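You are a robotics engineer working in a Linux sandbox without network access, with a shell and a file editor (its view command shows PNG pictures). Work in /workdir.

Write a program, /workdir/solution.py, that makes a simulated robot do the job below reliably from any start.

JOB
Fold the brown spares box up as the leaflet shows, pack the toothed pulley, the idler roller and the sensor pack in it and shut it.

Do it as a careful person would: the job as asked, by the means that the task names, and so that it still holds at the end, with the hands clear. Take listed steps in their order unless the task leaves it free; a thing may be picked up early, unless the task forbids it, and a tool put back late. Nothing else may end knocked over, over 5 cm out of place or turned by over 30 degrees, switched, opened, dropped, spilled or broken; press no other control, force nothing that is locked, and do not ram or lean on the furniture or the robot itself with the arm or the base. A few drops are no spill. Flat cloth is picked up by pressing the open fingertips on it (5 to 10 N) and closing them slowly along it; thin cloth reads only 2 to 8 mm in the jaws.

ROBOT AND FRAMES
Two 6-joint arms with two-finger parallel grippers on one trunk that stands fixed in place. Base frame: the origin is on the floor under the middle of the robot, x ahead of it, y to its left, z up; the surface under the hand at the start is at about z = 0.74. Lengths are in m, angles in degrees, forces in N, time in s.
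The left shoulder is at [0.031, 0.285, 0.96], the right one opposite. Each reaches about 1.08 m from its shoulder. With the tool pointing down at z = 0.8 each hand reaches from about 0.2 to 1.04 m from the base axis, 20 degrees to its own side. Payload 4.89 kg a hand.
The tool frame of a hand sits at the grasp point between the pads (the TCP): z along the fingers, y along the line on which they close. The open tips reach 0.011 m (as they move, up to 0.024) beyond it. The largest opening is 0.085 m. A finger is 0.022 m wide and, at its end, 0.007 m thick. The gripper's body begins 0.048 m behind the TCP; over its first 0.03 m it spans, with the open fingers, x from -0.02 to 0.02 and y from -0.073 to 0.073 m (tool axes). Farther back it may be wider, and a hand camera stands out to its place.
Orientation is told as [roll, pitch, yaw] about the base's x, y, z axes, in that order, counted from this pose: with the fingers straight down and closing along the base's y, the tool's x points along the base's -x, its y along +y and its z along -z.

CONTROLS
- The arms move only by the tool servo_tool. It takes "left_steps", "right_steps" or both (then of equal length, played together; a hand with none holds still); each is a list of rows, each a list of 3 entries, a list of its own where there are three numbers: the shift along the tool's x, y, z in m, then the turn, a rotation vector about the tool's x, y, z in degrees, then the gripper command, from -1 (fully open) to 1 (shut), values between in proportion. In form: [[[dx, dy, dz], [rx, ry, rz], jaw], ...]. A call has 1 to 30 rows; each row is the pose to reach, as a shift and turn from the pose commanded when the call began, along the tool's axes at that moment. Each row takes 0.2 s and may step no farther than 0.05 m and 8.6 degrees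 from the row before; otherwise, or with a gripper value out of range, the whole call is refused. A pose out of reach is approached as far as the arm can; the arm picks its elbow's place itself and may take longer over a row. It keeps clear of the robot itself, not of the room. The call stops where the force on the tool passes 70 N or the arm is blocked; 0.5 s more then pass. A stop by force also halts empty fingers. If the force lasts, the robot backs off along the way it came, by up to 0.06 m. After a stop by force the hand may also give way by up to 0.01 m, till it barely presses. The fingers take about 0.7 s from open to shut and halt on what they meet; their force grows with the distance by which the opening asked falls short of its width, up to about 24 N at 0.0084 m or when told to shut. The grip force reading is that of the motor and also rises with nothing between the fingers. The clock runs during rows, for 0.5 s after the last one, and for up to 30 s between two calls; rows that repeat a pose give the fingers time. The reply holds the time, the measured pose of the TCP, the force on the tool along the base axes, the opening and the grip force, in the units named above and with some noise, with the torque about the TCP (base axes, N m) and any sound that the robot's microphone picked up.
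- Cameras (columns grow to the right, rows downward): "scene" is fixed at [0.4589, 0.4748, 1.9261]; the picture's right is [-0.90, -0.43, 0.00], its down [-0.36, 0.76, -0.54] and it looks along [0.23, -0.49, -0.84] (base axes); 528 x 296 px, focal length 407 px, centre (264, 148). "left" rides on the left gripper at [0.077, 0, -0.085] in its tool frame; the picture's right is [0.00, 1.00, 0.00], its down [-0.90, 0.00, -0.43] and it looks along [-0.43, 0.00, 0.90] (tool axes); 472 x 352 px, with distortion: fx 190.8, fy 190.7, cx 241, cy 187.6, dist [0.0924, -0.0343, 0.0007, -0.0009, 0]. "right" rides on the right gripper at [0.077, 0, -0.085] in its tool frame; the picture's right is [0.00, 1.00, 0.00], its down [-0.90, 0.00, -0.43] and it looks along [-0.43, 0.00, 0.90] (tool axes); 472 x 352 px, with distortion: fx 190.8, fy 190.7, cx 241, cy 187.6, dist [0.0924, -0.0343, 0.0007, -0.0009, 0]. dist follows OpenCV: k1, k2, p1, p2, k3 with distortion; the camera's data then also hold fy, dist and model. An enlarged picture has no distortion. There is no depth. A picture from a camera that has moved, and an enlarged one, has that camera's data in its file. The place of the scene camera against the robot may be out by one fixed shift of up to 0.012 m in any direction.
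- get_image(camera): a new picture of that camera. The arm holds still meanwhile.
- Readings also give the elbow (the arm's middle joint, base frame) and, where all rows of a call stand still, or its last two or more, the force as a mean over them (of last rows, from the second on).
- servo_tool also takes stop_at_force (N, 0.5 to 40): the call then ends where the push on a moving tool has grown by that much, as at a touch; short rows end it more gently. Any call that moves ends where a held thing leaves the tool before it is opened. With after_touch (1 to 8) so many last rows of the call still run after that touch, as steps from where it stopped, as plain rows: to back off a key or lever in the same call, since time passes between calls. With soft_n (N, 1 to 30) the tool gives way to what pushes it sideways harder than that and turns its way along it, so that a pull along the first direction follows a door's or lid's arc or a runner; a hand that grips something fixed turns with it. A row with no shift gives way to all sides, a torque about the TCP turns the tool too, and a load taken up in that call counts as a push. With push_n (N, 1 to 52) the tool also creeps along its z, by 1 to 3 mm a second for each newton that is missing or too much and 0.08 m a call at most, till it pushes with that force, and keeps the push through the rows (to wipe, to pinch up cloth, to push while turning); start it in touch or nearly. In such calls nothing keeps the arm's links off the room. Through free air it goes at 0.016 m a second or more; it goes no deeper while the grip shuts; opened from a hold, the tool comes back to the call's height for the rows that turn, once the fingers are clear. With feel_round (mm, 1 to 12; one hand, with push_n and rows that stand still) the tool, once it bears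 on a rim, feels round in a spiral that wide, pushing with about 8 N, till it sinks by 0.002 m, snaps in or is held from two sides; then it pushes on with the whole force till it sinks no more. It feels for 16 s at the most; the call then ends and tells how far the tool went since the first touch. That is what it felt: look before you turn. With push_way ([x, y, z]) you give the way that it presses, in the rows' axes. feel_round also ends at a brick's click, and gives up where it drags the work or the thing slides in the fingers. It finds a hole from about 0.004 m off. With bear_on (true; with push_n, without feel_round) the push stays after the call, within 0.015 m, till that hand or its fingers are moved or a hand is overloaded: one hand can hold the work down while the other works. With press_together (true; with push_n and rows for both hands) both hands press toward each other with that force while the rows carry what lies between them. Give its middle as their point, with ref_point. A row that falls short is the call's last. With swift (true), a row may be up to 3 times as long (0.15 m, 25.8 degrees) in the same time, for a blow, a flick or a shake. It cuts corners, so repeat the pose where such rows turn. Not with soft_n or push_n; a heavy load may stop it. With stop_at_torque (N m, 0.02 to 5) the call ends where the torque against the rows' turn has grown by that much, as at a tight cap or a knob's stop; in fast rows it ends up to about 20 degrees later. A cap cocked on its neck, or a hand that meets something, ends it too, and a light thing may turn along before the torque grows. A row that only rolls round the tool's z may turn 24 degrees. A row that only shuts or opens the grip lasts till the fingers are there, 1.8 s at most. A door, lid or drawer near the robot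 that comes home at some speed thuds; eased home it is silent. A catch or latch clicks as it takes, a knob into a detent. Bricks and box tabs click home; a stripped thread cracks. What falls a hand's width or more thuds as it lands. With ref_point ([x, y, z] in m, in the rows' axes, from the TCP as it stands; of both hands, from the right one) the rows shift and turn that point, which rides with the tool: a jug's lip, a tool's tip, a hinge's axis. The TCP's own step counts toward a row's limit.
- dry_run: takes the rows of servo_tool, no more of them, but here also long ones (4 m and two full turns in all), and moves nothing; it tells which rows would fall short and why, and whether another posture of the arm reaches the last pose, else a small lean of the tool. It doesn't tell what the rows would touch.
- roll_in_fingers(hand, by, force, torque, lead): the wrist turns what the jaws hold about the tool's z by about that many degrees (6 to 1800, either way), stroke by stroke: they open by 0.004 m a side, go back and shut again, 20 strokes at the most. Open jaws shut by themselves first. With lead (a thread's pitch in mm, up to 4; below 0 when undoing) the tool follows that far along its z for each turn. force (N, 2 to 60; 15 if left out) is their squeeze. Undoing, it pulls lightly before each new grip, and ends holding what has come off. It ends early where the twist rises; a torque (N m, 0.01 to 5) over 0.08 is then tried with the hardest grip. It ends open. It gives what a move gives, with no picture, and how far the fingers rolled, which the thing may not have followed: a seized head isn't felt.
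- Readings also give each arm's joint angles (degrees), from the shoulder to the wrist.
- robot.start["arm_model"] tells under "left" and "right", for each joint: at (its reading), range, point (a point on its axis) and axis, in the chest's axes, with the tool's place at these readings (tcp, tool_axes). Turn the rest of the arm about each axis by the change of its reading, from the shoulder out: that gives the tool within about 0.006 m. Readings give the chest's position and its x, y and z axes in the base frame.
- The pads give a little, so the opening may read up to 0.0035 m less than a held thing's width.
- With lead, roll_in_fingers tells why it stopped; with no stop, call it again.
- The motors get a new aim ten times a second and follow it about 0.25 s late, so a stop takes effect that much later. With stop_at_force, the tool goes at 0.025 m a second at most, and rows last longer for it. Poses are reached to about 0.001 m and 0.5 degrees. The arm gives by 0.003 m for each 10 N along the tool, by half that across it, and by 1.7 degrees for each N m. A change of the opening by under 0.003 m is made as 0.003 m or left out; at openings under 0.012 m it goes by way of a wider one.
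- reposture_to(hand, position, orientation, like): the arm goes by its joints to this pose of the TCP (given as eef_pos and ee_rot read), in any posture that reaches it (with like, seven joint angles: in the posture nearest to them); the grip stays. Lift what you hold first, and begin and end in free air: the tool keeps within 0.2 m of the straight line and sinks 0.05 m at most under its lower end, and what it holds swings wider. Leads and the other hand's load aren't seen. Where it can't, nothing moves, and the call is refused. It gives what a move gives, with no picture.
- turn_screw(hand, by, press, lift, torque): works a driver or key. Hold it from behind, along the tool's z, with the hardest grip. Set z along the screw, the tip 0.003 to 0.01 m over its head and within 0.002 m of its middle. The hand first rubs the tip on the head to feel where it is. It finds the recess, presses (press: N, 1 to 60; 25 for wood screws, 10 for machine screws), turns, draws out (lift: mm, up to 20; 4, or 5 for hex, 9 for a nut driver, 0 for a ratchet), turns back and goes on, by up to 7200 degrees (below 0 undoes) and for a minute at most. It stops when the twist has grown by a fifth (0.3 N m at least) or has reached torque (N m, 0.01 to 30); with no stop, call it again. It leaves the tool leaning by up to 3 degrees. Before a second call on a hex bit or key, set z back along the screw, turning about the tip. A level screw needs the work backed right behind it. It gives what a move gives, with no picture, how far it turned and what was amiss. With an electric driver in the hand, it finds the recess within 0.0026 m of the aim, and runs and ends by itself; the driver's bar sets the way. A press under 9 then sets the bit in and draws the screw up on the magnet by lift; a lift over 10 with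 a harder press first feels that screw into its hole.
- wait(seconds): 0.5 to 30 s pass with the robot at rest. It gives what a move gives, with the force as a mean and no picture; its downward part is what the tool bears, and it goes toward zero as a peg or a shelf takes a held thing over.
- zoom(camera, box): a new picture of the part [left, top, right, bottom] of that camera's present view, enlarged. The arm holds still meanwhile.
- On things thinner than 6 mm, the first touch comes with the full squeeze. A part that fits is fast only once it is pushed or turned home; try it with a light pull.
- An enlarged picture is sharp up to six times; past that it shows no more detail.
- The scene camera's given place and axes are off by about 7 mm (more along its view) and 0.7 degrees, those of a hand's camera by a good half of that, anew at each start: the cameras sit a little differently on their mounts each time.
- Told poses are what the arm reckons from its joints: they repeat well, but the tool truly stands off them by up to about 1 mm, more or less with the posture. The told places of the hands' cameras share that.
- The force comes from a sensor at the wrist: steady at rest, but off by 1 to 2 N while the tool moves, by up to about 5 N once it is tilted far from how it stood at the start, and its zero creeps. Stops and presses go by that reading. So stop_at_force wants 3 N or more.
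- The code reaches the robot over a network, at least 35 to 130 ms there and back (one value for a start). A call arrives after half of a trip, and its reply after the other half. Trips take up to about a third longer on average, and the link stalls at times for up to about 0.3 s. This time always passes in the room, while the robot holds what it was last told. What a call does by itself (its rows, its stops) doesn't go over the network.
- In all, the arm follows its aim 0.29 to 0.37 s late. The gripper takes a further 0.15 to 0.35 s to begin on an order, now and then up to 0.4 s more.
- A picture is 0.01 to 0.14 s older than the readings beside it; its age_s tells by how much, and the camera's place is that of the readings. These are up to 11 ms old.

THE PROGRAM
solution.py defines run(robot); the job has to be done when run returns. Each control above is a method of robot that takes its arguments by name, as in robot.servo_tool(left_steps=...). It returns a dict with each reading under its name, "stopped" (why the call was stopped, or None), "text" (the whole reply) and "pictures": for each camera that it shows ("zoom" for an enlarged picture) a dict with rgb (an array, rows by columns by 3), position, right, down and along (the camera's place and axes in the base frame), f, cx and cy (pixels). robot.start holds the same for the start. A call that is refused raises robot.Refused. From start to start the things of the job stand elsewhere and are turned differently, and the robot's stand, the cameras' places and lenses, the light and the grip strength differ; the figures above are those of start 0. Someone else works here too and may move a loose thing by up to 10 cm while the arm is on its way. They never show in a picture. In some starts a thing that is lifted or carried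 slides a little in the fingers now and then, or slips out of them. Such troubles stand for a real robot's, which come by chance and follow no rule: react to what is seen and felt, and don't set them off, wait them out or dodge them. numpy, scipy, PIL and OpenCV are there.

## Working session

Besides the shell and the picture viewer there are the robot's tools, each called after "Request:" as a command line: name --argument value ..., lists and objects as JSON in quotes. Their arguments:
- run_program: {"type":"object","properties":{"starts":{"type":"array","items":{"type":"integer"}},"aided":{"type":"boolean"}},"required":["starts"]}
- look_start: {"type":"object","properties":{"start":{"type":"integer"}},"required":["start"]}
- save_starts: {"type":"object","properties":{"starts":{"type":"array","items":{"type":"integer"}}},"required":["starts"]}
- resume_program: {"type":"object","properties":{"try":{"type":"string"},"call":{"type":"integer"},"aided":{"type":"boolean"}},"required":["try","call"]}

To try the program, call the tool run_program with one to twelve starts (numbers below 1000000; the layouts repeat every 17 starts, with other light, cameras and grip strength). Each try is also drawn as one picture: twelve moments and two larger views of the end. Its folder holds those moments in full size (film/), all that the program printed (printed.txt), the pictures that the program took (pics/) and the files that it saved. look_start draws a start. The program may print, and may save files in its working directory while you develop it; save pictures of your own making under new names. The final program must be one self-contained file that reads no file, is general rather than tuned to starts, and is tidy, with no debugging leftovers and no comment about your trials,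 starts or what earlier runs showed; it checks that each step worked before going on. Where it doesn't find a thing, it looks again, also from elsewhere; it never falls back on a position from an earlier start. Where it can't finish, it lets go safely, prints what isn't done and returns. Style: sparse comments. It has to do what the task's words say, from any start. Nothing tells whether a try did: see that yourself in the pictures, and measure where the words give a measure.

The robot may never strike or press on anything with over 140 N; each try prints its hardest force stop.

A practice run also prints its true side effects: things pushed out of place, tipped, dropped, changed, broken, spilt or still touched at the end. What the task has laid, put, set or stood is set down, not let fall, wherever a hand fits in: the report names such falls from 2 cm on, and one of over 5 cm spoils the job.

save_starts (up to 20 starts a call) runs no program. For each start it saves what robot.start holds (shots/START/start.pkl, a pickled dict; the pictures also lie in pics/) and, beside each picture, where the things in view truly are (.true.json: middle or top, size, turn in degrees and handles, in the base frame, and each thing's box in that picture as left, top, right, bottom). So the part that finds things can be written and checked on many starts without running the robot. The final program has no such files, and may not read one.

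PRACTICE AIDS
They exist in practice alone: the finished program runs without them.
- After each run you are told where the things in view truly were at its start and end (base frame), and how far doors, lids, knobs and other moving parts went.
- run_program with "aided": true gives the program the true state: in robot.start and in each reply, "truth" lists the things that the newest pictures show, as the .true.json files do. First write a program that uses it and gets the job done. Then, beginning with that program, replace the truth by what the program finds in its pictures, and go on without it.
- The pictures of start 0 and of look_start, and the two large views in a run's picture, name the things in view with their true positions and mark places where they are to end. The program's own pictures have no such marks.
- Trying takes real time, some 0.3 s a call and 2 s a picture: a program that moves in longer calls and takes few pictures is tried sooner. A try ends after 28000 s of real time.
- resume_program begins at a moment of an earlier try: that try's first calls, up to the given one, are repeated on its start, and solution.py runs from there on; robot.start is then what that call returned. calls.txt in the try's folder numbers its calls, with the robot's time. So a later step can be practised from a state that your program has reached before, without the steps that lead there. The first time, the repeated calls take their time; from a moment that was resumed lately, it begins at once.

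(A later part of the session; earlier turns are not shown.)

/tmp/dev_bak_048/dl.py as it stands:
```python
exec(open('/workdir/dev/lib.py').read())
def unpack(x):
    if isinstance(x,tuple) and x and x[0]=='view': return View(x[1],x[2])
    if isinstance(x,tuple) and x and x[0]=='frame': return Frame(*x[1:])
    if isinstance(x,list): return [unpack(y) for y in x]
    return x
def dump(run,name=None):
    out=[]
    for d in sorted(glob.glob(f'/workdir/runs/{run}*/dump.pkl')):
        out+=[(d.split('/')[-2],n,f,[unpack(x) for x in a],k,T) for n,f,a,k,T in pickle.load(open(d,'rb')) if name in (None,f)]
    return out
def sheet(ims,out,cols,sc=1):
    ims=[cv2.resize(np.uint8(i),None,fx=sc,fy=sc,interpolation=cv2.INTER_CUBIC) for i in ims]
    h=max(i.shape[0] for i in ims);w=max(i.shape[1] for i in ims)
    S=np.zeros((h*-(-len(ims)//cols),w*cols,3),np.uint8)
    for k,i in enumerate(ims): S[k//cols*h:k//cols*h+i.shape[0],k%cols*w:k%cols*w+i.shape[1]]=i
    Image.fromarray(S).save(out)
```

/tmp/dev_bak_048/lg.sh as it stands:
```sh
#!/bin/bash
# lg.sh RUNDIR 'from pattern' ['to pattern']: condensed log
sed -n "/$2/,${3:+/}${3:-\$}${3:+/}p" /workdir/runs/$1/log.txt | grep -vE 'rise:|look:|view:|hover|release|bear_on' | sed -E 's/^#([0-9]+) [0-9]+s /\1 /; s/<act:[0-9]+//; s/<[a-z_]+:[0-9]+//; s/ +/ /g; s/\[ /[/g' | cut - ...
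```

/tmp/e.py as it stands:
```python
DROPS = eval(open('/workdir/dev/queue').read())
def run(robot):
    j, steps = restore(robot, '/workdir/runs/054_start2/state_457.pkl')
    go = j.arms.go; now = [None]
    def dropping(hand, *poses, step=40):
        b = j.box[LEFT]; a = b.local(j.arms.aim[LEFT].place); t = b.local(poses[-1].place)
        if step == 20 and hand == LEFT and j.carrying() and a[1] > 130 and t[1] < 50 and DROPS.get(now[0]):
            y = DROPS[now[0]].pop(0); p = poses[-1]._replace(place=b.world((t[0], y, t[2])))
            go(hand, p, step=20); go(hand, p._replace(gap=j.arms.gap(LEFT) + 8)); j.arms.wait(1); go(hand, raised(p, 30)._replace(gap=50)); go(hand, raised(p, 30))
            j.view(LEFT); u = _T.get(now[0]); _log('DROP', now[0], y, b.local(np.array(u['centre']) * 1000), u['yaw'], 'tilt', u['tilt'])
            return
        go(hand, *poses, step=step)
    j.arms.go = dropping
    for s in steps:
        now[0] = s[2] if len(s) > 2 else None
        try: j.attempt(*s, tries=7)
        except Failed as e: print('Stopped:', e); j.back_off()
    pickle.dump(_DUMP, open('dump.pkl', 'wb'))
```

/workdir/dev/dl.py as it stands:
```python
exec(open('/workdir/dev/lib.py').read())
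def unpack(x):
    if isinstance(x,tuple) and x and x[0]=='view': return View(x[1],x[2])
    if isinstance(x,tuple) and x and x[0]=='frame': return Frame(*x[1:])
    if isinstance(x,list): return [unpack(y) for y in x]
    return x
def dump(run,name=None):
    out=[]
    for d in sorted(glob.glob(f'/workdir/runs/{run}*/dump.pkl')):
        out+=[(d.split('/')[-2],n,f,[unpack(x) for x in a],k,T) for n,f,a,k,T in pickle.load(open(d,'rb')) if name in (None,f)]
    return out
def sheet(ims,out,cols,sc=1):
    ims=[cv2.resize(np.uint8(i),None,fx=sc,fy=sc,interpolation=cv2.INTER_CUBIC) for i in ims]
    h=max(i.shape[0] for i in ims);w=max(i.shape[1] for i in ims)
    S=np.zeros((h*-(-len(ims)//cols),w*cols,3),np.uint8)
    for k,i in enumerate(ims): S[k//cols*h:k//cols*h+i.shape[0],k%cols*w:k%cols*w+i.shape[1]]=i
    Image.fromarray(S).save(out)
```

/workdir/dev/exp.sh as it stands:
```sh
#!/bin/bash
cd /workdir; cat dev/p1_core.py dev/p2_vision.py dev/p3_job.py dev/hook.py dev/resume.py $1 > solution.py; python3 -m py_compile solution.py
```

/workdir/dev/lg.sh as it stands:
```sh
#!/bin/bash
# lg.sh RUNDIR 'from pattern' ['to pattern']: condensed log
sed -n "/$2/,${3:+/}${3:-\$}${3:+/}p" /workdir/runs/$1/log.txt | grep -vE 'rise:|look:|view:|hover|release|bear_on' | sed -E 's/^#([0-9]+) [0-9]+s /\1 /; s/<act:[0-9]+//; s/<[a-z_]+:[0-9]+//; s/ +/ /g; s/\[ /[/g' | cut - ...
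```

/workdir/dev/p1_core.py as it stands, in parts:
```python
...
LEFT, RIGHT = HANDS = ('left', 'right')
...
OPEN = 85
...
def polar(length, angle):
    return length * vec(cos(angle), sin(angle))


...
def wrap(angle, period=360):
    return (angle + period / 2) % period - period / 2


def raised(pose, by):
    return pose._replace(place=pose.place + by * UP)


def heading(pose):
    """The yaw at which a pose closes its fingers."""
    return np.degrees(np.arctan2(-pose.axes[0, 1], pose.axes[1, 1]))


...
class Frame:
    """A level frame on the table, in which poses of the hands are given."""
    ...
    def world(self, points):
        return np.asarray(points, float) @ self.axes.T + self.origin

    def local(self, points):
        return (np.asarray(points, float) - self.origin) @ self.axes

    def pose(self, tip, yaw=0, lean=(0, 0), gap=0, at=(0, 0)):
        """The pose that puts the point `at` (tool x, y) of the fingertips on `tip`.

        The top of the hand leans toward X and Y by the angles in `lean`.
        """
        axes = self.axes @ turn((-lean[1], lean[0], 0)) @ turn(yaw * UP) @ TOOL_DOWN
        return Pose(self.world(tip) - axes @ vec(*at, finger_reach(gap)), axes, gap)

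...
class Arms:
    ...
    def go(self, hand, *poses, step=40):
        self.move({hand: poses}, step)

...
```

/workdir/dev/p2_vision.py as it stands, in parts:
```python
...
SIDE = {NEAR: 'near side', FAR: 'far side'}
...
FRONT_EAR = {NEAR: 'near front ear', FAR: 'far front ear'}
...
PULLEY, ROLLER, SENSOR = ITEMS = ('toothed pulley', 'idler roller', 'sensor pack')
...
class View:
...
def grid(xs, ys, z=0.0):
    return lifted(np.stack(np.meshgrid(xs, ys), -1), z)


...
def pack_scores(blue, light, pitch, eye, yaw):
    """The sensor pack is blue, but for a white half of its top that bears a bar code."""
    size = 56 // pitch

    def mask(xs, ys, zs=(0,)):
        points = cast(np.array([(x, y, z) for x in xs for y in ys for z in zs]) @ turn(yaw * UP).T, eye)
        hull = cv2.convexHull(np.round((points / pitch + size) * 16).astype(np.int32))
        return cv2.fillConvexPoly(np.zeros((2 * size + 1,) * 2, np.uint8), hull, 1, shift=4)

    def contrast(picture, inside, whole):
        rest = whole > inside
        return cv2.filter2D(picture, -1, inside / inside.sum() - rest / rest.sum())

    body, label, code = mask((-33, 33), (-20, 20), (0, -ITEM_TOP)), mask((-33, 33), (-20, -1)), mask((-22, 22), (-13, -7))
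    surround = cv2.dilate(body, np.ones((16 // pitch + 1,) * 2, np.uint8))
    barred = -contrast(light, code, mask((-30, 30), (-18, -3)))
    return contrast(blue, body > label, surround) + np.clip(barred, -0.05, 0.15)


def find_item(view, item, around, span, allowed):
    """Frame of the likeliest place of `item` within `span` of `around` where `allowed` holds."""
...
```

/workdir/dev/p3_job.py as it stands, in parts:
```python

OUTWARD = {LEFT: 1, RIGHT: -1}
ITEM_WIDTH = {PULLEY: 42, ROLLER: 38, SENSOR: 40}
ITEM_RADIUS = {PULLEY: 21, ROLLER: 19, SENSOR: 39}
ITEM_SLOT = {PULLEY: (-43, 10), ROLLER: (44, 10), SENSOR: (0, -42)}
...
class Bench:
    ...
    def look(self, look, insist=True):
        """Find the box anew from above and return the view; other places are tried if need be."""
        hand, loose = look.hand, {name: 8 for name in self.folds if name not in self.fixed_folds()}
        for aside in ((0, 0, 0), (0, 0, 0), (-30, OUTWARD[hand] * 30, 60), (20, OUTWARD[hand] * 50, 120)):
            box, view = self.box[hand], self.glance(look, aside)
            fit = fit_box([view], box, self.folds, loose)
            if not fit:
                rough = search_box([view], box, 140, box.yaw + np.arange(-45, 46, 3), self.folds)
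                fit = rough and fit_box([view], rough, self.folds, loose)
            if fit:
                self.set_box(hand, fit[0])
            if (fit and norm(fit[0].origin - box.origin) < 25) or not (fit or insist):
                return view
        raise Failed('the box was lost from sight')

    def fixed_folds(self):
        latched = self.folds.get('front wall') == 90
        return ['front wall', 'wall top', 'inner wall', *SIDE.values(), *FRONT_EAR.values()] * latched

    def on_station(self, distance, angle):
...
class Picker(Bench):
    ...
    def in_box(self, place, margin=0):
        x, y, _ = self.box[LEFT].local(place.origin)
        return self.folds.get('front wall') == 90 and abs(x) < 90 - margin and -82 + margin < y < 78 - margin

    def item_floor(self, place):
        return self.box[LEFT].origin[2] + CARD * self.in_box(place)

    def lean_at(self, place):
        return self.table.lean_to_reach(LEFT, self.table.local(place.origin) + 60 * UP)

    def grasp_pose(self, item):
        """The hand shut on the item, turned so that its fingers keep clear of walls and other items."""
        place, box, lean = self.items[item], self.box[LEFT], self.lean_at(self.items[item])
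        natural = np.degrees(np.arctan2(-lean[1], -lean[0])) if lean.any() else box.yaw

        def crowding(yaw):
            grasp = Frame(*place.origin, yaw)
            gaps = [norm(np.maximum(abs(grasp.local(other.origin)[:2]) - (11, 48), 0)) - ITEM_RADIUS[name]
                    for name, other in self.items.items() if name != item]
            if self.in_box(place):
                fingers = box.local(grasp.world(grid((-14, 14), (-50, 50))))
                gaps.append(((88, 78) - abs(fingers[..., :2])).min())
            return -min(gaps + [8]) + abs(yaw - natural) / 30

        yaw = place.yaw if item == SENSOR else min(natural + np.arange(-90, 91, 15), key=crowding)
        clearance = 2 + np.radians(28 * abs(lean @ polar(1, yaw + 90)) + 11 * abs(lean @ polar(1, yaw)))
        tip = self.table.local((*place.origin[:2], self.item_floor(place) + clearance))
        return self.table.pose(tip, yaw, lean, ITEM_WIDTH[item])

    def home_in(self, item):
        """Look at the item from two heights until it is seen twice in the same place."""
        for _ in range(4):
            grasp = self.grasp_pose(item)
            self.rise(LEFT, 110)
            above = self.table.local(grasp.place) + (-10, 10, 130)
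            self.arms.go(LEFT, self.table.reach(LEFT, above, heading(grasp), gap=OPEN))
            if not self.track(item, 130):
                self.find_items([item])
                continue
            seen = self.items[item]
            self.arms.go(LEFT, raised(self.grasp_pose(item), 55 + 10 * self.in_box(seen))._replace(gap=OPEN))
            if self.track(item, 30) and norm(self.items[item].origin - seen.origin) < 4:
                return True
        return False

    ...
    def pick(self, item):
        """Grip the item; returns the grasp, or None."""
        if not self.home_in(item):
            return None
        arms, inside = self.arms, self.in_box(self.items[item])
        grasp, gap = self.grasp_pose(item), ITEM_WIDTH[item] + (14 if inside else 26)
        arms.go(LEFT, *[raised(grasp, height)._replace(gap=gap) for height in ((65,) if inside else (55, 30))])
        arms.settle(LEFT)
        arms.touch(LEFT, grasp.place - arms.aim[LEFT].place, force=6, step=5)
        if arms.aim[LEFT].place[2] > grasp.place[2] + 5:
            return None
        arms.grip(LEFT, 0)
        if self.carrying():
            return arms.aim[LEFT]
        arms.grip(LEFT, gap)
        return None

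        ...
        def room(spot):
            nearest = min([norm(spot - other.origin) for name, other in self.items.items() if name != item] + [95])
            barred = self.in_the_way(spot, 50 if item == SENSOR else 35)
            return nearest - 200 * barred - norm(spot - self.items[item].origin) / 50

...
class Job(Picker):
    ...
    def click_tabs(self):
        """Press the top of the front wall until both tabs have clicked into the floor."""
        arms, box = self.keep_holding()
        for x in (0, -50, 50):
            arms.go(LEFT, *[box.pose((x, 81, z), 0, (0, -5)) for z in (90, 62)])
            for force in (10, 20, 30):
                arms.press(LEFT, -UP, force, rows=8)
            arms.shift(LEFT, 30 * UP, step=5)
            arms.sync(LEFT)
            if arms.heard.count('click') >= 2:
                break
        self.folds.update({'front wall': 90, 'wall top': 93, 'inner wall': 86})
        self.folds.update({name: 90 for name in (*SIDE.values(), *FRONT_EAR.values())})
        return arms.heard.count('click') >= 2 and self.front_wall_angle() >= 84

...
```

```bash
cd /workdir; dev/lg.sh 056_start2 '== shut the lid$' | head -50 | cut -c1-165; grep -A14 'DROP sensor' runs/056_start2/log.txt | grep find_item | cut -c1-120;  grep 'find_item sensor' runs/056_start2/log.txt | tail -5 | cut -c1-120
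```

```text
== shut the lid
 fit_box [549.4 -152.2 740. ] -0.4 err[-0.6 -1.2 -0.4] NB=95/92 FB=93/89 NW=96/95 FWg=96/96 FL=60/57 BW=22/23 LID=2/4
950 shut_lid:1303 L[-0. 110.1 36.4] F[-1.6 0.2 -0.9] g60 box[0.7 -7.8] 
952 shut_lid:1305 L[0.4 98.6 36.6] F[-1.9 0.6 -1.2] g60 
 fit_box [549.8 -158.9 740.2] 1.1 err[-0.2 1.1 0.1] NB=94/92 FB=92/89 NW=97/95 FWg=97/96 FL=54/57 BW=19/23 LID=9/4
956 shut_lid:1311 R[-0.6 -285.8 40.1] F[-4.8 1.3 -2.3] g0 box[0.9 -0. ] 
957 shut_lid:1312 R[-0.6 -285.9 40.1] F[-4.7 1.3 -2.1] g0 
958 shut_lid:1313 R[-0.6 -231.2 133.7] F[-4.7 1.4 -2.7] g0 LID=8 BW=41 
959 shut_lid:1314 R[-0.4 -126.3 108. ] F[-4.1 0.1 -1.2] g85 LID=16 BW=77 box[1.1 8. ] 
960 shut_lid:1317 R[-0.7 -82.5 99.7] F[-4.4 -1.1 -1.2] g85 LID=24 BW=90 box[0.1 8. ] 
961 shut_lid:1317 R[-0.3 -62.6 85.4] F[-4.1 0.5 -0.2] g85 LID=41 
962 shut_lid:1317 R[-0.5 -51.4 69.7] F[-2.8 0.1 0.1] g85 LID=62 
963 shut_lid:1320 L[0.5 134.4 94.9] F[-2. -0.2 -1.8] g60 box[0.1 9. ] 
964 shut_lid:1321 L[0.1 76.9 91.4] F[-1.2 3.7 -5.8] g60 FL=106 LID=64 BW=84 NB=89 box[1.1 8. ] 
965 shut_lid:1323 L[0.2 81.9 64.5] F[-2.3 2.3 -2.4] g60 R[-0.1 -49.2 63.1] F[-1.2 -1. 3.9] g86 FL=110 LID=77 BW=86 box[0.1 7. ] 
966 shut_lid:1324 L[0.7 111.7 73.9] F[-1.5 -0.3 -1.3] g60 FL=62 LID=75 BW=90 
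967 shut_lid:1325 L[1. 172.3 134.5] F[-1.6 -0.8 -1.6] g60 
968 shut_lid:1327 R[-0.8 -48.4 58.4] F[-1. 0. 0.4] g85 LID=80 
969 shut_lid:1327 R[-0.5 -47.7 55.9] F[-1.2 0.1 1.9] g85 FL=52 LID=84 
970 shut_lid:1327 R[-0.5 -47. 55.6] F[-2.7 0.4 6.7] g86 FL=37 LID=86 
971 shut_lid:1330 R[-0.3 -47.1 55.4] F[-2.3 0.2 6.3] g86 FL=35 
972 shut_lid:1331 R[-0.4 -52.9 82.8] F[-0.8 -0.3 -1.1] g85 FL=49 LID=73 BW=86 
 fit_box [550. -151.1 740.2] 0.9 err[1. 1.9 -0.1] NB=94/89 FB=92/89 NW=96/95 FWg=99/96 FL=89/49 BW=83/82 LID=89/60
 fold_by_outline lid 53 true 59.9
== shut the lid -> False #976 FL=49 LID=60 NW=95 FWg=96 WT=92 FW=90 IW=87 BW=82 NB=89 FS=90 FB=89 NS=90 NF=90
== shut the lid
 fit_box NONE
 search_box [585.3 -176.2 740. ] 25 err[35.9 -23.8 24. ]
 fit_box NONE
 fit_box NONE
 search_box [585.3 -176.2 740. ] 25 err[35.9 -23.8 24. ]
 fit_box NONE
 fit_box [548.8 -154.7 740. ] 1.3 err[-0.2 -1.7 0.3] NB=94/89 FB=92/89 NW=96/95 FWg=99/96 FL=89/49 BW=86/82 LID=91/60
986 shut_lid:1303 L[-0. 109.1 36.8] F[-1.4 0.2 -0.7] g60 box[0.2 1.7] 
988 shut_lid:1305 L[-0.3 99.2 36.9] F[-1.9 0.8 -1.3] g60 box[1.2 0.7] 
 fit_box NONE
 search_box [501.5 -177.6 740.2] -44 err[-48.9 -22.8 -44.8]
 fit_box NONE
 fit_box NONE
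 search_box [513.5 -171.6 740.2] -14 err[-36.8 -17. -14.8]
 fit_box NONE
 fit_box [549.6 -152.5 740.2] 1.3 err[-0.4 1.5 0.3] NB=94/89 FB=92/89 NW=96/95 FWg=99/96 FL=89/51 BW=88/52 LID=91/53
998 shut_lid:1311 R[-1. -284.5 40. ] F[-4.9 0.4 -2.3] g0 box[1.1 -1.4] 
999 shut_lid:1312 R[-1.1 -284.7 39.6] F[-4.8 0.6 -2.5] g0 
1000 shut_lid:1313 R[-0.4 -231. 134. ] F[-4.6 1. -2.5] g0 
1001 shut_lid:1314 R[-0. -125.6 108.4] F[-4.2 0.3 -1.2] g85 LID=54 BW=55 
1002 shut_lid:1317 R[0.5 -84.4 105.2] F[-5.5 -6.9 13. ] g86 LID=59 BW=64 FB=92 box[1.2 1.6] 
== shut the lid -> EXC Blocked('a wing met the side')
1003 back_off:812 L[0.2 112.8 62.4] F[-1.5 -0.6 -1.4] g60 WT=90 IW=89 FB=96 box[1.5 14.6] 
1004 back_off:813 R[-0.4 -81.9 99.5] F[-4.2 0.2 -1.5] g85 
  find_item sensor pack span 90 [549.4 -61.1] 0 true [0.552, -0.038, 0.761] -174.0 tilt 136
#718 1130s find_items:850<packed:1029 L[ 72.2 321.7 290.5] F[ 0.1 -0.8 -0.6] g85   
  find_item sensor pack span 300 [552. -54.] 3 true [0.552, -0.038, 0.761] -174.0 tilt 136
  find_item sensor pack span 130 [568. -48.] 33 true [0.552, -0.038, 0.761] -174.0 tilt 136
  find_item sensor pack span 30 [566. -42.] 27 true [0.552, -0.038, 0.761] -174.0 tilt 136
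  find_item sensor pack span 30 [570. -44.] 31 true [0.552, -0.038, 0.761] -174.0 tilt 136
  find_item sensor pack span 130 [558. -50.] 18 true [0.552, -0.038, 0.761] -174.0 tilt 136
  find_item sensor pack span 30 [562. -36.] 5 true [0.552, -0.038, 0.761] -174.0 tilt 136
  find_item sensor pack span 90 [549.7 -61.2] 0 true [0.552, -0.038, 0.761] -174.0 tilt 136
  find_item sensor pack span 300 [552. -52.] 3 true [0.552, -0.038, 0.761] -174.0 tilt 136
```

```bash
cd /workdir; cat > /tmp/v.py <<'EOF'
exec(open('/workdir/dev/dl.py').read())
D=dump('056_start2','find_item')
S=[d for d in D if d[3][1]==SENSOR and d[5][SENSOR]['tilt']>100]
P=[d for d in D if d[3][1]==PULLEY and d[5][PULLEY]['tilt']>100]
sheet([S[2][3][0].rgb,S[3][3][0].rgb,P[3][3][0].rgb],'/tmp/m.png',3,1)
EOF
python3 /tmp/v.py
```

```text
(no output)
```

View /tmp/m.png

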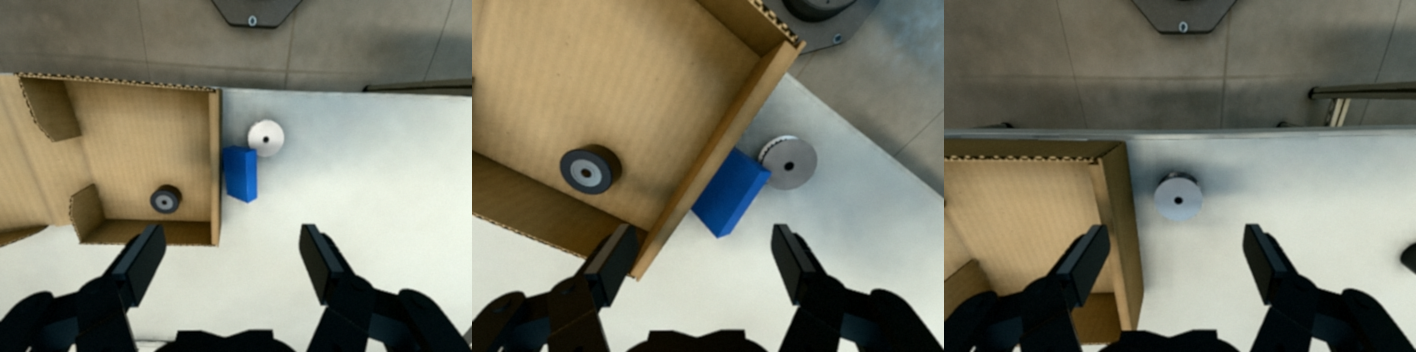

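```bash
cd /workdir; python3 - <<'EOF'
p='dev/p2_vision.py'; s=open(p).read()
def rep(a,b):
    global s
    assert s.count(a)==1,a
    s=s.replace(a,b)
rep('''    return contrast(blue, body > label, surround) + np.clip(barred, -0.05, 0.15)
''','''    upright = contrast(blue, body > label, surround) + np.clip(barred, -0.05, 0.15)
    return np.maximum(upright, contrast(blue, body > 0, surround) + 0.05)
''')
rep('''"""The sensor pack is blue, but for a white half of its top that bears a bar code."""''','''"""The sensor pack is blue, but for a white half of its top with a bar code; it may lie upside down."""''')
open(p,'w').write(s)

p='dev/p3_job.py'; s=open(p).read()
a=s.index("    def grasp_pose(self, item):"); b=s.index("    def home_in(")
s=s[:a]+'''    def clearance(self, item, yaw, width):
        """How far the fingers keep from the walls and the other items when they take this one."""
        place = self.items[item]
        hand = Frame(*place.origin, yaw)
        gaps = [norm(np.maximum(abs(hand.local(other.origin)[:2]) - (11, width / 2 + 27), 0)) - ITEM_RADIUS[name]
                for name, other in self.items.items() if name != item]
        if self.latched():
            fingers = hand.world(grid((-14, 14), np.linspace(-1, 1, 5) * (width / 2 + 29)))
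            outside = (abs(self.box[LEFT].local(fingers)[..., :2]) - (91.5, 83)).max(-1)
            gaps.append((-outside if self.in_box(place) else outside).min() - 4)
        return min(gaps)

    def grasp_pose(self, item):
        """The hand shut on the item, turned the way that leaves the fingers most room."""
        place, lean = self.items[item], self.lean_at(self.items[item])
        natural = np.degrees(np.arctan2(-lean[1], -lean[0])) if lean.any() else self.box[LEFT].yaw
        if item == SENSOR:
            choices = [(place.yaw, ITEM_WIDTH[item], 0), (wrap(place.yaw + 90, 180), SENSOR_LENGTH, 8)]
        else:
            choices = [(natural + aside, ITEM_WIDTH[item], abs(aside) / 30) for aside in range(-90, 91, 15)]
        yaw, width, _ = max(choices, key=lambda choice: min(self.clearance(item, *choice[:2]), 8) - choice[2])
        height = 2 + np.radians((width / 2 + 8) * abs(lean @ polar(1, yaw + 90)) + 11 * abs(lean @ polar(1, yaw)))
        return self.table.pose(self.table.local((*place.origin[:2], self.item_floor(place) + height)), yaw, lean, width)

'''+s[b:]
rep('''        arms, inside = self.arms, self.in_box(self.items[item])
        grasp, gap = self.grasp_pose(item), ITEM_WIDTH[item] + (14 if inside else 26)
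        arms.go(LEFT, *[raised(grasp, height)._replace(gap=gap) for height in ((65,) if inside else (55, 30))])
''','''        arms, grasp = self.arms, self.grasp_pose(item)
        gap = min(grasp.gap + (26 if self.clearance(item, heading(grasp), grasp.gap) > 4 else 14), OPEN)
        arms.go(LEFT, raised(grasp, 62)._replace(gap=gap))
''')
rep("raised(self.grasp_pose(item), 55 + 10 * self.in_box(seen))","raised(self.grasp_pose(item), 60)")
rep("ITEM_RADIUS = {","SENSOR_LENGTH = 66\nITEM_RADIUS = {")
rep('''    def fixed_folds(self):
        latched = self.folds.get('front wall') == 90
        return ['front wall', 'wall top', 'inner wall', *SIDE.values(), *FRONT_EAR.values()] * latched
''','''    def latched(self):
        return self.folds.get('front wall') == 90
''')
rep('''        hand, loose = look.hand, {name: 8 for name in self.folds if name not in self.fixed_folds()}''','''        hand, loose = look.hand, {name: 8 for name in self.folds if not (self.latched() and name in LATCHED_FOLDS)}''')
rep("return self.folds.get('front wall') == 90 and abs(x)","return self.latched() and abs(x)")
rep("OUTWARD = {LEFT: 1, RIGHT: -1}\n","OUTWARD = {LEFT: 1, RIGHT: -1}\nLATCHED_FOLDS = {'front wall': 90, 'wall top': 93, 'inner wall': 86, **dict.fromkeys([*SIDE.values(), *FRONT_EAR.values()], 90)}\n")
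rep('''        self.folds.update({'front wall': 90, 'wall top': 93, 'inner wall': 86})
        self.folds.update({name: 90 for name in (*SIDE.values(), *FRONT_EAR.values())})
''','''        self.folds.update(LATCHED_FOLDS)
''')
open(p,'w').write(s)
EOF
cat > /tmp/v.py <<'EOF'
exec(open('/workdir/dev/dl.py').read())
D=[d for d in dump('05[46]','find_item') if d[3][1]==SENSOR and SENSOR in d[5]]
import collections; R=collections.defaultdict(list)
for r,n,f,a,k,T in D:
    t=T[SENSOR]; c=np.array(t['centre'])*1000
    if abs(c-a[2].origin)[:2].max()>a[3]: continue
    F=find_item(*a[:4],lambda p:(norm((p-c)[...,:2],axis=-1)<150))
    R[(a[3],t['tilt']>20)].append((np.nan,np.nan) if F is None else (norm((F.origin-c)[:2]),abs(wrap(F.yaw-t['yaw'],180))))
for k,v in R.items(): v=np.array(v); print(k,len(v),'none',np.isnan(v[:,0]).sum(),'max',np.nanmax(v,0),'med',np.nanmedian(v,0))
EOF
python3 /tmp/v.py; echo "{PULLEY:[100,88,74],ROLLER:[90,68],SENSOR:[96,84,72,15]}" > dev/queue; dev/exp.sh /tmp/e.py
```

```text
(300, False) 33 none 0 max [3.61 3.  ] med [2. 1.]
(130, False) 18 none 0 max [3.16 2.  ] med [2. 1.]
(30, False) 18 none 0 max [3.61 1.  ] med [2.24 1.  ]
(90, False) 11 none 0 max [4.3 3. ] med [2.65 1.  ]
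(300, True) 7 none 0 max [16.  3.] med [14.  3.]
(130, True) 24 none 0 max [19.42 22.  ] med [4.24 0.5 ]
(30, True) 24 none 0 max [8.6 5. ] med [6.32 3.5 ]
```

Request:
resume_program --try "054_start2" --call 457 --aided true

```text
start 2: the program ran to its end; ended at 1196 s after 308 calls; force stops 0; side effects: none; picture: runs/057_start2/film.png
truly, at the start (base frame, m): brown spares box middle [0.596, -0.085, 0.741], turned 166.0 degrees; toothed pulley middle [0.705, 0.247, 0.75], turned 14.0 degrees; brown spares box inside top [0.595, -0.087, 0.743], turned 166.0 degrees; idler roller middle [0.585, 0.245, 0.75], turned 175.0 degrees; sensor pack middle [0.844, 0.145, 0.75], turned 96.0 degrees; brown spares box left back ear middle [0.683, -0.223, 0.741], turned to 0.0 degrees (shut 90.0, open 0.0); brown spares box inner wall middle [0.637, 0.082, 0.741], turned to -0.0 degrees (shut 90.0, open 0.0); brown spares box left lid wing middle [0.646, -0.329, 0.741], turned to 0.0 degrees (shut 90.0, open 0.0); brown spares box back wall middle [0.568, -0.195, 0.741], turned to -0.0 degrees (shut 90.0, open 0.0); brown spares box wall top middle [0.63, 0.054, 0.741], turned to -0.0 degrees (shut 90.0, open 0.0); brown spares box left side middle [0.711, -0.114, 0.741], turned to 0.0 degrees (shut 90.0, open 0.0); brown spares box lid middle [0.542, -0.3, 0.741], turned to 0.0 degrees (shut 90.0, open 0.0); brown spares box front wall middle [0.623, 0.025, 0.741], turned to -0.0 degrees (shut 90.0, open 0.0); brown spares box right front ear middle [0.508, 0.053, 0.741], turned to -0.0 degrees (shut 90.0, open 0.0); brown spares box lid flap middle [0.517, -0.4, 0.741], turned to 0.0 degrees (shut 90.0, open 0.0); brown spares box right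 back ear middle [0.454, -0.166, 0.741], turned to 0.0 degrees (shut 90.0, open 0.0)
truly, at the end (base frame, m): brown spares box middle [0.552, -0.141, 0.741], turned 180.0 degrees; toothed pulley middle [0.508, -0.077, 0.763], turned -1.0 degrees; brown spares box inside top [0.552, -0.143, 0.743], turned 180.0 degrees; sensor pack middle [0.844, 0.145, 0.75], turned 96.0 degrees; brown spares box lid middle [0.552, -0.148, 0.796], turned to 91.5 degrees (shut 90.0, open 0.0); brown spares box right lid wing middle [0.467, -0.144, 0.775], turned to 95.1 degrees (shut 90.0, open 0.0); brown spares box right back ear middle [0.489, -0.224, 0.768], turned to 89.5 degrees (shut 90.0, open 0.0); brown spares box back wall middle [0.551, -0.229, 0.768], turned to 87.6 degrees (shut 90.0, open 0.0); brown spares box right side middle [0.46, -0.141, 0.768], turned to 89.5 degrees (shut 90.0, open 0.0); brown spares box wall top middle [0.552, -0.058, 0.794], turned to 92.7 degrees (shut 90.0, open 0.0); brown spares box front wall middle [0.552, -0.054, 0.768], turned to 89.5 degrees (shut 90.0, open 0.0); brown spares box lid flap middle [0.552, -0.066, 0.775], turned to 88.1 degrees (shut 90.0, open 0.0); brown spares box inner wall middle [0.552, -0.062, 0.768], turned to 86.5 degrees (shut 90.0, open 0.0); brown spares box left back ear middle [0.613, -0.225, 0.768], turned to 89.5 degrees (shut 90.0, open 0.0); brown spares box left lid wing middle [0.637, -0.145, 0.775], turned to 95.8 degrees (shut 90.0, open 0.0); brown spares box left side middle [0.643, -0.142, 0.768], turned to 89.5 degrees (shut 90.0, open 0.0)
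truly, parts that move: brown spares box left back ear turns from 90 (shut) to 0 (open) degrees: 0 at the start, 0 to 90.3 on the way, 89.5 at the end; brown spares box inner wall turns from 90 (shut) to 0 (open) degrees: -0 at the start, -0 to 86.5 on the way, 86.5 at the end; brown spares box left lid wing turns from 90 (shut) to 0 (open) degrees: 0 at the start, 0 to 96.2 on the way, 95.8 at the end; brown spares box back wall turns from 90 (shut) to 0 (open) degrees: -0 at the start, -0 to 90.5 on the way, 87.6 at the end; brown spares box wall top turns from 90 (shut) to 0 (open) degrees: -0 at the start, -0 to 92.8 on the way, 92.7 at the end; brown spares box left side turns from 90 (shut) to 0 (open) degrees: 0 at the start, 0 to 89.5 on the way, 89.5 at the end; brown spares box lid turns from 90 (shut) to 0 (open) degrees: 0 at the start, 0 to 91.5 on the way, 91.5 at the end; brown spares box front wall turns from 90 (shut) to 0 (open) degrees: -0 at the start, -0 to 89.5 on the way, 89.5 at the end
Stopped: could not pack the toothed pulley
Stopped: could not pack the idler roller
Stopped: could not pack the sensor pack
```

```bash
cd /workdir; grep -E 'DROP|->|STOP' runs/057_start2/log.txt | grep -v 'force on the tool' | sed -E 's/ [A-Za-z]+=[-0-9]+//g' | cut -c1-150
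```

```text
DROP toothed pulley 100 [-44.1 207.5  10. ] 14.0 tilt 0
== pack the toothed pulley -> False #487
DROP toothed pulley 88 [-40.9 159.3  10. ] -22.0 tilt 180
== pack the toothed pulley -> False #517
DROP toothed pulley 74 [-43.   63.7  24. ] -1.0 tilt 90
== pack the toothed pulley -> False #553
== pack the toothed pulley -> False #596
== pack the toothed pulley -> False #639
== pack the toothed pulley -> EXC Blocked('a pose is out of reach')
== pack the toothed pulley -> EXC Blocked('a pose is out of reach')
== pack the idler roller -> EXC Blocked('a pose is out of reach')
== pack the idler roller -> EXC Blocked('a pose is out of reach')
== pack the idler roller -> EXC Blocked('a pose is out of reach')
== pack the idler roller -> EXC Blocked('a pose is out of reach')
== pack the idler roller -> EXC Blocked('a pose is out of reach')
== pack the idler roller -> EXC Blocked('a pose is out of reach')
== pack the idler roller -> EXC Blocked('a pose is out of reach')
== pack the sensor pack -> EXC Blocked('a pose is out of reach')
== pack the sensor pack -> EXC Blocked('a pose is out of reach')
== pack the sensor pack -> EXC Blocked('a pose is out of reach')
== pack the sensor pack -> EXC Blocked('a pose is out of reach')
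== pack the sensor pack -> EXC Blocked('a pose is out of reach')
== pack the sensor pack -> EXC Blocked('a pose is out of reach')
== pack the sensor pack -> EXC Blocked('a pose is out of reach')
== shut the lid -> True #765
```

```bash
cd /workdir; sed -n '/DROP toothed pulley 74/,/-> False #596/p' runs/057_start2/log.txt | grep -E 'find_item|pick:|carry' | sed -E 's/<[a-z_]+:[0-9]+//; s/ +/ /g' | cut -c1-125 | head -24; grep -B6 -A8 -m1 'out of reach' runs/057_start2/log.txt | sed -E 's/ +/ /g' | cut -c1-330; grep -m3 -A2 'short by' runs/057_start2/log.txt | tail -3 | cut -c1-400
```

```text
 find_item toothed pulley span 90 NONE true [0.508, -0.079, 0.764] -1.0 tilt 90
#545 915s find_items:852 L[ 72. 313.3 289.7] F[ 0.1 -0.7 -0.3] g85 
 find_item toothed pulley span 300 NONE true [0.508, -0.079, 0.764] -1.0 tilt 90
#548 918s find_items:852 L[231.3 316.1 290.7] F[-0.2 -0.4 -0.1] g85 
 find_item toothed pulley span 300 NONE true [0.508, -0.079, 0.764] -1.0 tilt 90
#551 922s find_items:852 L[ 72.9 171.7 289.7] F[0.3 0.2 0.1] g85 
 find_item toothed pulley span 300 [500. -76.] 0 true [0.508, -0.079, 0.764] -1.0 tilt 90
#557 929s home_in:903 L[-61.3 76.4 157.2] F[ 0.6 -0.4 -0.4] g85 
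 find_item toothed pulley span 130 [522. -78.] 0 true [0.508, -0.079, 0.764] -1.0 tilt 90
#560 932s home_in:908 L[-29.8 64.4 74.8] F[ 0.1 -0.2 0.1] g85 
 find_item toothed pulley span 30 NONE true [0.508, -0.079, 0.764] -1.0 tilt 90
#564 935s home_in:903 L[-39.3 74.1 156.8] F[ 0.3 -0.2 -0.8] g85 
 find_item toothed pulley span 130 [522. -78.] 0 true [0.508, -0.079, 0.764] -1.0 tilt 90
#567 938s home_in:908 L[-29.1 63.9 75.4] F[ 0.3 -0.8 -0.3] g85 
 find_item toothed pulley span 30 NONE true [0.508, -0.079, 0.764] -1.0 tilt 90
#571 941s home_in:903 L[-39.6 74.2 156.6] F[ 0.3 -0.4 -0.6] g85 
 find_item toothed pulley span 130 [522. -78.] 0 true [0.508, -0.079, 0.764] -1.0 tilt 90
#574 944s home_in:908 L[-29.5 63.6 76. ] F[-0.1 -0.4 0.1] g85 
 find_item toothed pulley span 30 [493. -82.] 0 true [0.508, -0.079, 0.764] -1.0 tilt 90
#578 948s home_in:903 L[-68.8 69.9 155.8] F[ 0.6 -0.6 -0.7] g85 
 find_item toothed pulley span 130 [519. -76.] 0 true [0.508, -0.079, 0.764] -1.0 tilt 90
#581 950s home_in:908 L[-31.8 66.6 75.2] F[ 0.1 -0.3 0.2] g85 
 find_item toothed pulley span 30 NONE true [0.508, -0.079, 0.764] -1.0 tilt 90
 find_item toothed pulley span 90 NONE true [0.508, -0.079, 0.764] -1.0 tilt 90
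 find_item toothed pulley span 130 [524. -78.] 0 true [0.508, -0.079, 0.764] -1.0 tilt 90
#646 1020s home_in:908<pick:922 L[-27.8 64.7 75.4] F[ 0. -0.2 -0.1] g85 
 find_item toothed pulley span 30 NONE true [0.508, -0.079, 0.764] -1.0 tilt 90
#649 1022s rise:617<home_in:901 L[-27.6 64.8 109.6] F[ 0. -0.7 -0.8] g85 
#650 1023s home_in:903<pick:922 L[-37.2 74.8 156.3] F[ 0. -0.3 -0.8] g85 
 find_item toothed pulley span 130 [500. -78.] 0 true [0.508, -0.079, 0.764] -1.0 tilt 90
#653 1028s home_in:908<pick:922 L[-46.9 66.5 101.2] F[ 0.7 -0.2 0.1] g85 left hand out of reach, approached as far as the arm can: row 16 (row 16: joint 6 at its end (1 is at the shoulder); short by 0.002 m and 4.0 degrees)
== pack the toothed pulley -> EXC Blocked('a pose is out of reach')
#654 1030s back_off:814<_attempt_logged:1455 L[-47.3 66.4 131.4] F[ 0. -0.4 -1.1] g85 
#656 1033s back_off:814<_attempt_logged:1455 R[ -14.5 -417.7 289.1] F[ 0.2 -0.3 -0.4] g85 
== pack the toothed pulley
#658 1035s glance:697<look:704 L[-47.8 65.5 131.4] F[ 0.3 -0.4 -1. ] g85 left hand out of reach, approached as far as the arm can: row 1 (row 1: joint 6 at its end (1 is at the shoulder); short by 0.005 m and 8.0 degrees)
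== pack the toothed pulley -> EXC Blocked('a pose is out of reach')
#659 1037s back_off:814<_attempt_logged:1455 L[-47.9 65.6 161.3] F[ 0.1 -0.5 -0.8] g85 
#661 1040s back_off:814<_attempt_logged:1455 R[ -14. -418.2 319.7] F[-0.1 0.4 -0.3] g85 
#667 1048s glance:697<look:704 L[-47.7  64.2 190.9] F[-0.4 -0.3 -0.6] g85   left hand out of reach, approached as far as the arm can: row 1 (row 1: joint 6 at its end (1 is at the shoulder); short by 0.005 m and 8.0 degrees)
== pack the idler roller -> EXC Blocked('a pose is out of reach')
#668 1050s back_off:814<_attempt_logged:1455 L[-48.2  64.4 221.4] F[-0.2 -0.4 -1. ] g85   
```

```bash
cd /workdir/dev; ls; wc -l p*.py; cat p1_core.py
```

```text
base0.py
base1.py
build.sh
dl.py
evfit.py
exp.sh
hook.py
lg.sh
lib.py
mk.sh
mock.py
mont.py
moved.py
p1_core.py
p2_vision.py
p3_job.py
pr.sh
queue
reach.py
resume.py
sum.sh
vis.py
  227 p1_core.py
  345 p2_vision.py
  817 p3_job.py
 1389 total
"""Fold the spares box, pack the pulley, the roller and the sensor pack in it, and shut it.

Lengths are in mm and angles in degrees. The box frame has its origin on the table under the
middle of the box's floor, Y toward the front wall and X toward the far side.
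"""
from collections import namedtuple

import cv2
import numpy as np
from numpy.linalg import norm
from scipy.optimize import least_squares
from scipy.spatial.transform import Rotation

LEFT, RIGHT = HANDS = ('left', 'right')
UP = np.array([0, 0, 1.0])
TOOL_DOWN = np.diag([-1.0, 1, -1])
OPEN = 85
SHOULDER = {LEFT: np.array([60, 420, 960]), RIGHT: np.array([60, -420, 960])}
LONGEST_STRETCH = 795

Pose = namedtuple('Pose', 'place axes gap')


class Failed(Exception):
    """A step could not be done."""


class Blocked(Exception):
    """A move ended early against something."""


def vec(*values):
    return np.array(values, float)


def sin(angle):
    return np.sin(np.radians(angle))


def cos(angle):
    return np.cos(np.radians(angle))


def polar(length, angle):
    return length * vec(cos(angle), sin(angle))


def turn(rotvec):
    return Rotation.from_rotvec(np.asarray(rotvec, float), degrees=True).as_matrix()


def rotvec_of(matrix):
    return Rotation.from_matrix(matrix).as_rotvec(degrees=True)


def wrap(angle, period=360):
    return (angle + period / 2) % period - period / 2


def raised(pose, by):
    return pose._replace(place=pose.place + by * UP)


def heading(pose):
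    """The yaw at which a pose closes its fingers."""
    return np.degrees(np.arctan2(-pose.axes[0, 1], pose.axes[1, 1]))


def finger_reach(gap):
    return np.interp(gap, [0, 21, 42.5, 64, 85], [24, 23.7, 21.5, 17.5, 11])


def stretch(hand, pose):
    """Distance from the shoulder to the first wrist joint that `pose` asks for."""
    wrist = pose.place - 242 * pose.axes[:, 2] - SHOULDER[hand]
    aside = np.degrees(np.arcsin(134 / norm(wrist[:2]))) * np.sign(SHOULDER[hand][1])
    plane = np.array([turn(aside * UP) @ (*wrist[:2], 0) / norm(wrist[:2]), UP])
    outward, upward = plane @ pose.axes[:, 2]
    return norm(plane @ wrist - 100 * vec(-upward, outward) / np.hypot(outward, upward))


class Frame:
    """A level frame on the table, in which poses of the hands are given."""

    def __init__(self, x, y, z, yaw=0.0):
        self.origin, self.yaw, self.axes = vec(x, y, z), yaw, turn(yaw * UP)

    def world(self, points):
        return np.asarray(points, float) @ self.axes.T + self.origin

    def local(self, points):
        return (np.asarray(points, float) - self.origin) @ self.axes

    def pose(self, tip, yaw=0, lean=(0, 0), gap=0, at=(0, 0)):
        """The pose that puts the point `at` (tool x, y) of the fingertips on `tip`.

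        The top of the hand leans toward X and Y by the angles in `lean`.
        """
        axes = self.axes @ turn((-lean[1], lean[0], 0)) @ turn(yaw * UP) @ TOOL_DOWN
        return Pose(self.world(tip) - axes @ vec(*at, finger_reach(gap)), axes, gap)

    def lean_to_reach(self, hand, tip, lean=(0, 0)):
        """`lean`, increased toward the shoulder until the arm reaches `tip`."""
        inward, lean = (self.local(SHOULDER[hand]) - tip)[:2], vec(*lean)
        for _ in range(40):
            if stretch(hand, self.pose(tip, 0, lean)) > LONGEST_STRETCH:
                lean += inward / norm(inward)
        return lean

    def reach(self, hand, tip, yaw=0, lean=(0, 0), gap=0):
        return self.pose(tip, yaw, self.lean_to_reach(hand, tip, lean), gap)


class Arms:
    """Moves the hands along straight lines between absolute poses."""

    def __init__(self, robot):
        self.robot, self.state, self.heard = robot, dict(robot.start), ''
        self.aim = {hand: self.measured(hand)._replace(gap=min(self.gap(hand), OPEN)) for hand in HANDS}

    def call(self, control, **arguments):
        reply = getattr(self.robot, control)(**arguments)
        self.state.update(reply)
        self.heard += str(reply.get('heard') or '')
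        return reply

    def gap(self, hand):
        return 1000 * self.state[hand + '_opening']

    def force(self, hand):
        return vec(*self.state[hand + '_contact_force'])

    def measured(self, hand):
        axes = Rotation.from_euler('xyz', self.state[hand + '_ee_rot'], degrees=True).as_matrix()
        return Pose(1000 * vec(*self.state[hand + '_eef_pos']), axes @ TOOL_DOWN, self.gap(hand))

    def tip(self, hand):
        place, axes, _ = self.measured(hand)
        return place + axes[:, 2] * finger_reach(self.aim[hand].gap)

    def sync(self, hand):
        self.aim[hand] = self.measured(hand)._replace(gap=self.aim[hand].gap)

    def settle(self, *hands):
        """Let hands in free air come to rest, and go on from where they truly are."""
        self.wait(0.5)
        for hand in hands:
            self.sync(hand)

    def wait(self, seconds):
        self.call('wait', seconds=seconds)

    def paths(self, ways, step):
        """Rows that take the hands through their poses, in step with each other."""
        rows, last = {hand: [] for hand in ways}, dict(self.aim)
        for stage in zip(*ways.values()):
            legs = {hand: (pose.place - last[hand].place, rotvec_of(last[hand].axes.T @ pose.axes), pose.gap)
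                    for hand, pose in zip(ways, stage)}
            count = np.ceil(max(max(norm(shift) / step, norm(twist) / 8, 1e-6) for shift, twist, _ in legs.values()))
            for hand, (shift, twist, gap) in legs.items():
                start = last[hand]
                rows[hand] += [Pose(start.place + shift * t, start.axes @ turn(twist * t), start.gap + (gap - start.gap) * t)
                               for t in np.arange(1, count + 1) / count]
                last[hand] = rows[hand][-1]
        return rows

    def send(self, rows, **options):
        steps = {}
        for hand, poses in rows.items():
            place, axes, _ = self.aim[hand]
            steps[hand + '_steps'] = [[(axes.T @ (pose.place - place) / 1000).tolist(),
                                       rotvec_of(axes.T @ pose.axes).tolist(),
                                       float(np.clip(1 - 2 * pose.gap / OPEN, -1, 1))] for pose in poses]
            self.aim[hand] = poses[-1]
        reply = self.call('servo_tool', **steps, **options)
        stopped = reply['stopped'] or ('short by' in reply['text'] and 'a pose is out of reach')
        if stopped or 'push_n' in options:
            for hand in rows:
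                self.sync(hand)
        return stopped

    def move(self, ways, step=40):
        """Move each hand in `ways` through its poses, `step` mm a row at most."""
        rows, let_go = self.paths(ways, step), 0
        while all(rows.values()):
            batch = {hand: poses[:30] for hand, poses in rows.items()}
            stopped = self.send(batch)
            if not stopped:
                rows = {hand: poses[30:] for hand, poses in rows.items()}
                continue
            # Card that springs from between the fingers ends a call without any harm.
            let_go += 1
            if 'held thing' not in stopped or let_go > 5:
                raise Blocked(stopped)
            done = min(self.rows_done(hand, poses) for hand, poses in batch.items())
            rows = self.paths({hand: poses[done:] for hand, poses in rows.items()}, step)

    def rows_done(self, hand, poses):
        now = self.measured(hand)
        misses = [norm(pose.place - now.place) + abs(pose.gap - now.gap) / 4 for pose in poses]
        return min(int(np.argmin(misses)) + 1, len(poses) - 1)

    def go(self, hand, *poses, step=40):
        self.move({hand: poses}, step)

    def shift(self, hand, by, step=40):
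        self.go(hand, self.aim[hand]._replace(place=self.aim[hand].place + by), step=step)

    def grip(self, hand, gap):
        self.go(hand, self.aim[hand]._replace(gap=gap))

    def press(self, hand, way, force, by=(0, 0, 0), rows=3, keep=False):
        """Push along `way` with `force` while shifting `by`; `keep` holds the push afterwards."""
        start = self.aim[hand]
        poses = [start._replace(place=start.place + vec(*by) * t) for t in np.arange(1, rows + 1) / rows]
        options = {'bear_on': True} if keep else {}
        way = start.axes.T @ way / norm(way)
        stopped = self.send({hand: poses}, push_n=float(force), push_way=way.tolist(), **options)
        if stopped and 'held thing' not in stopped:
            raise Blocked(stopped)

    def touch(self, hand, by, force=4, step=2):
        """Move slowly by `by` until the hand meets something; tells whether it did."""
        start = self.aim[hand]
        rows = self.paths({hand: [start._replace(place=start.place + by)]}, step)[hand]
        return any(self.send({hand: rows[first:first + 30]}, stop_at_force=force)
                   for first in range(0, len(rows), 30))
```

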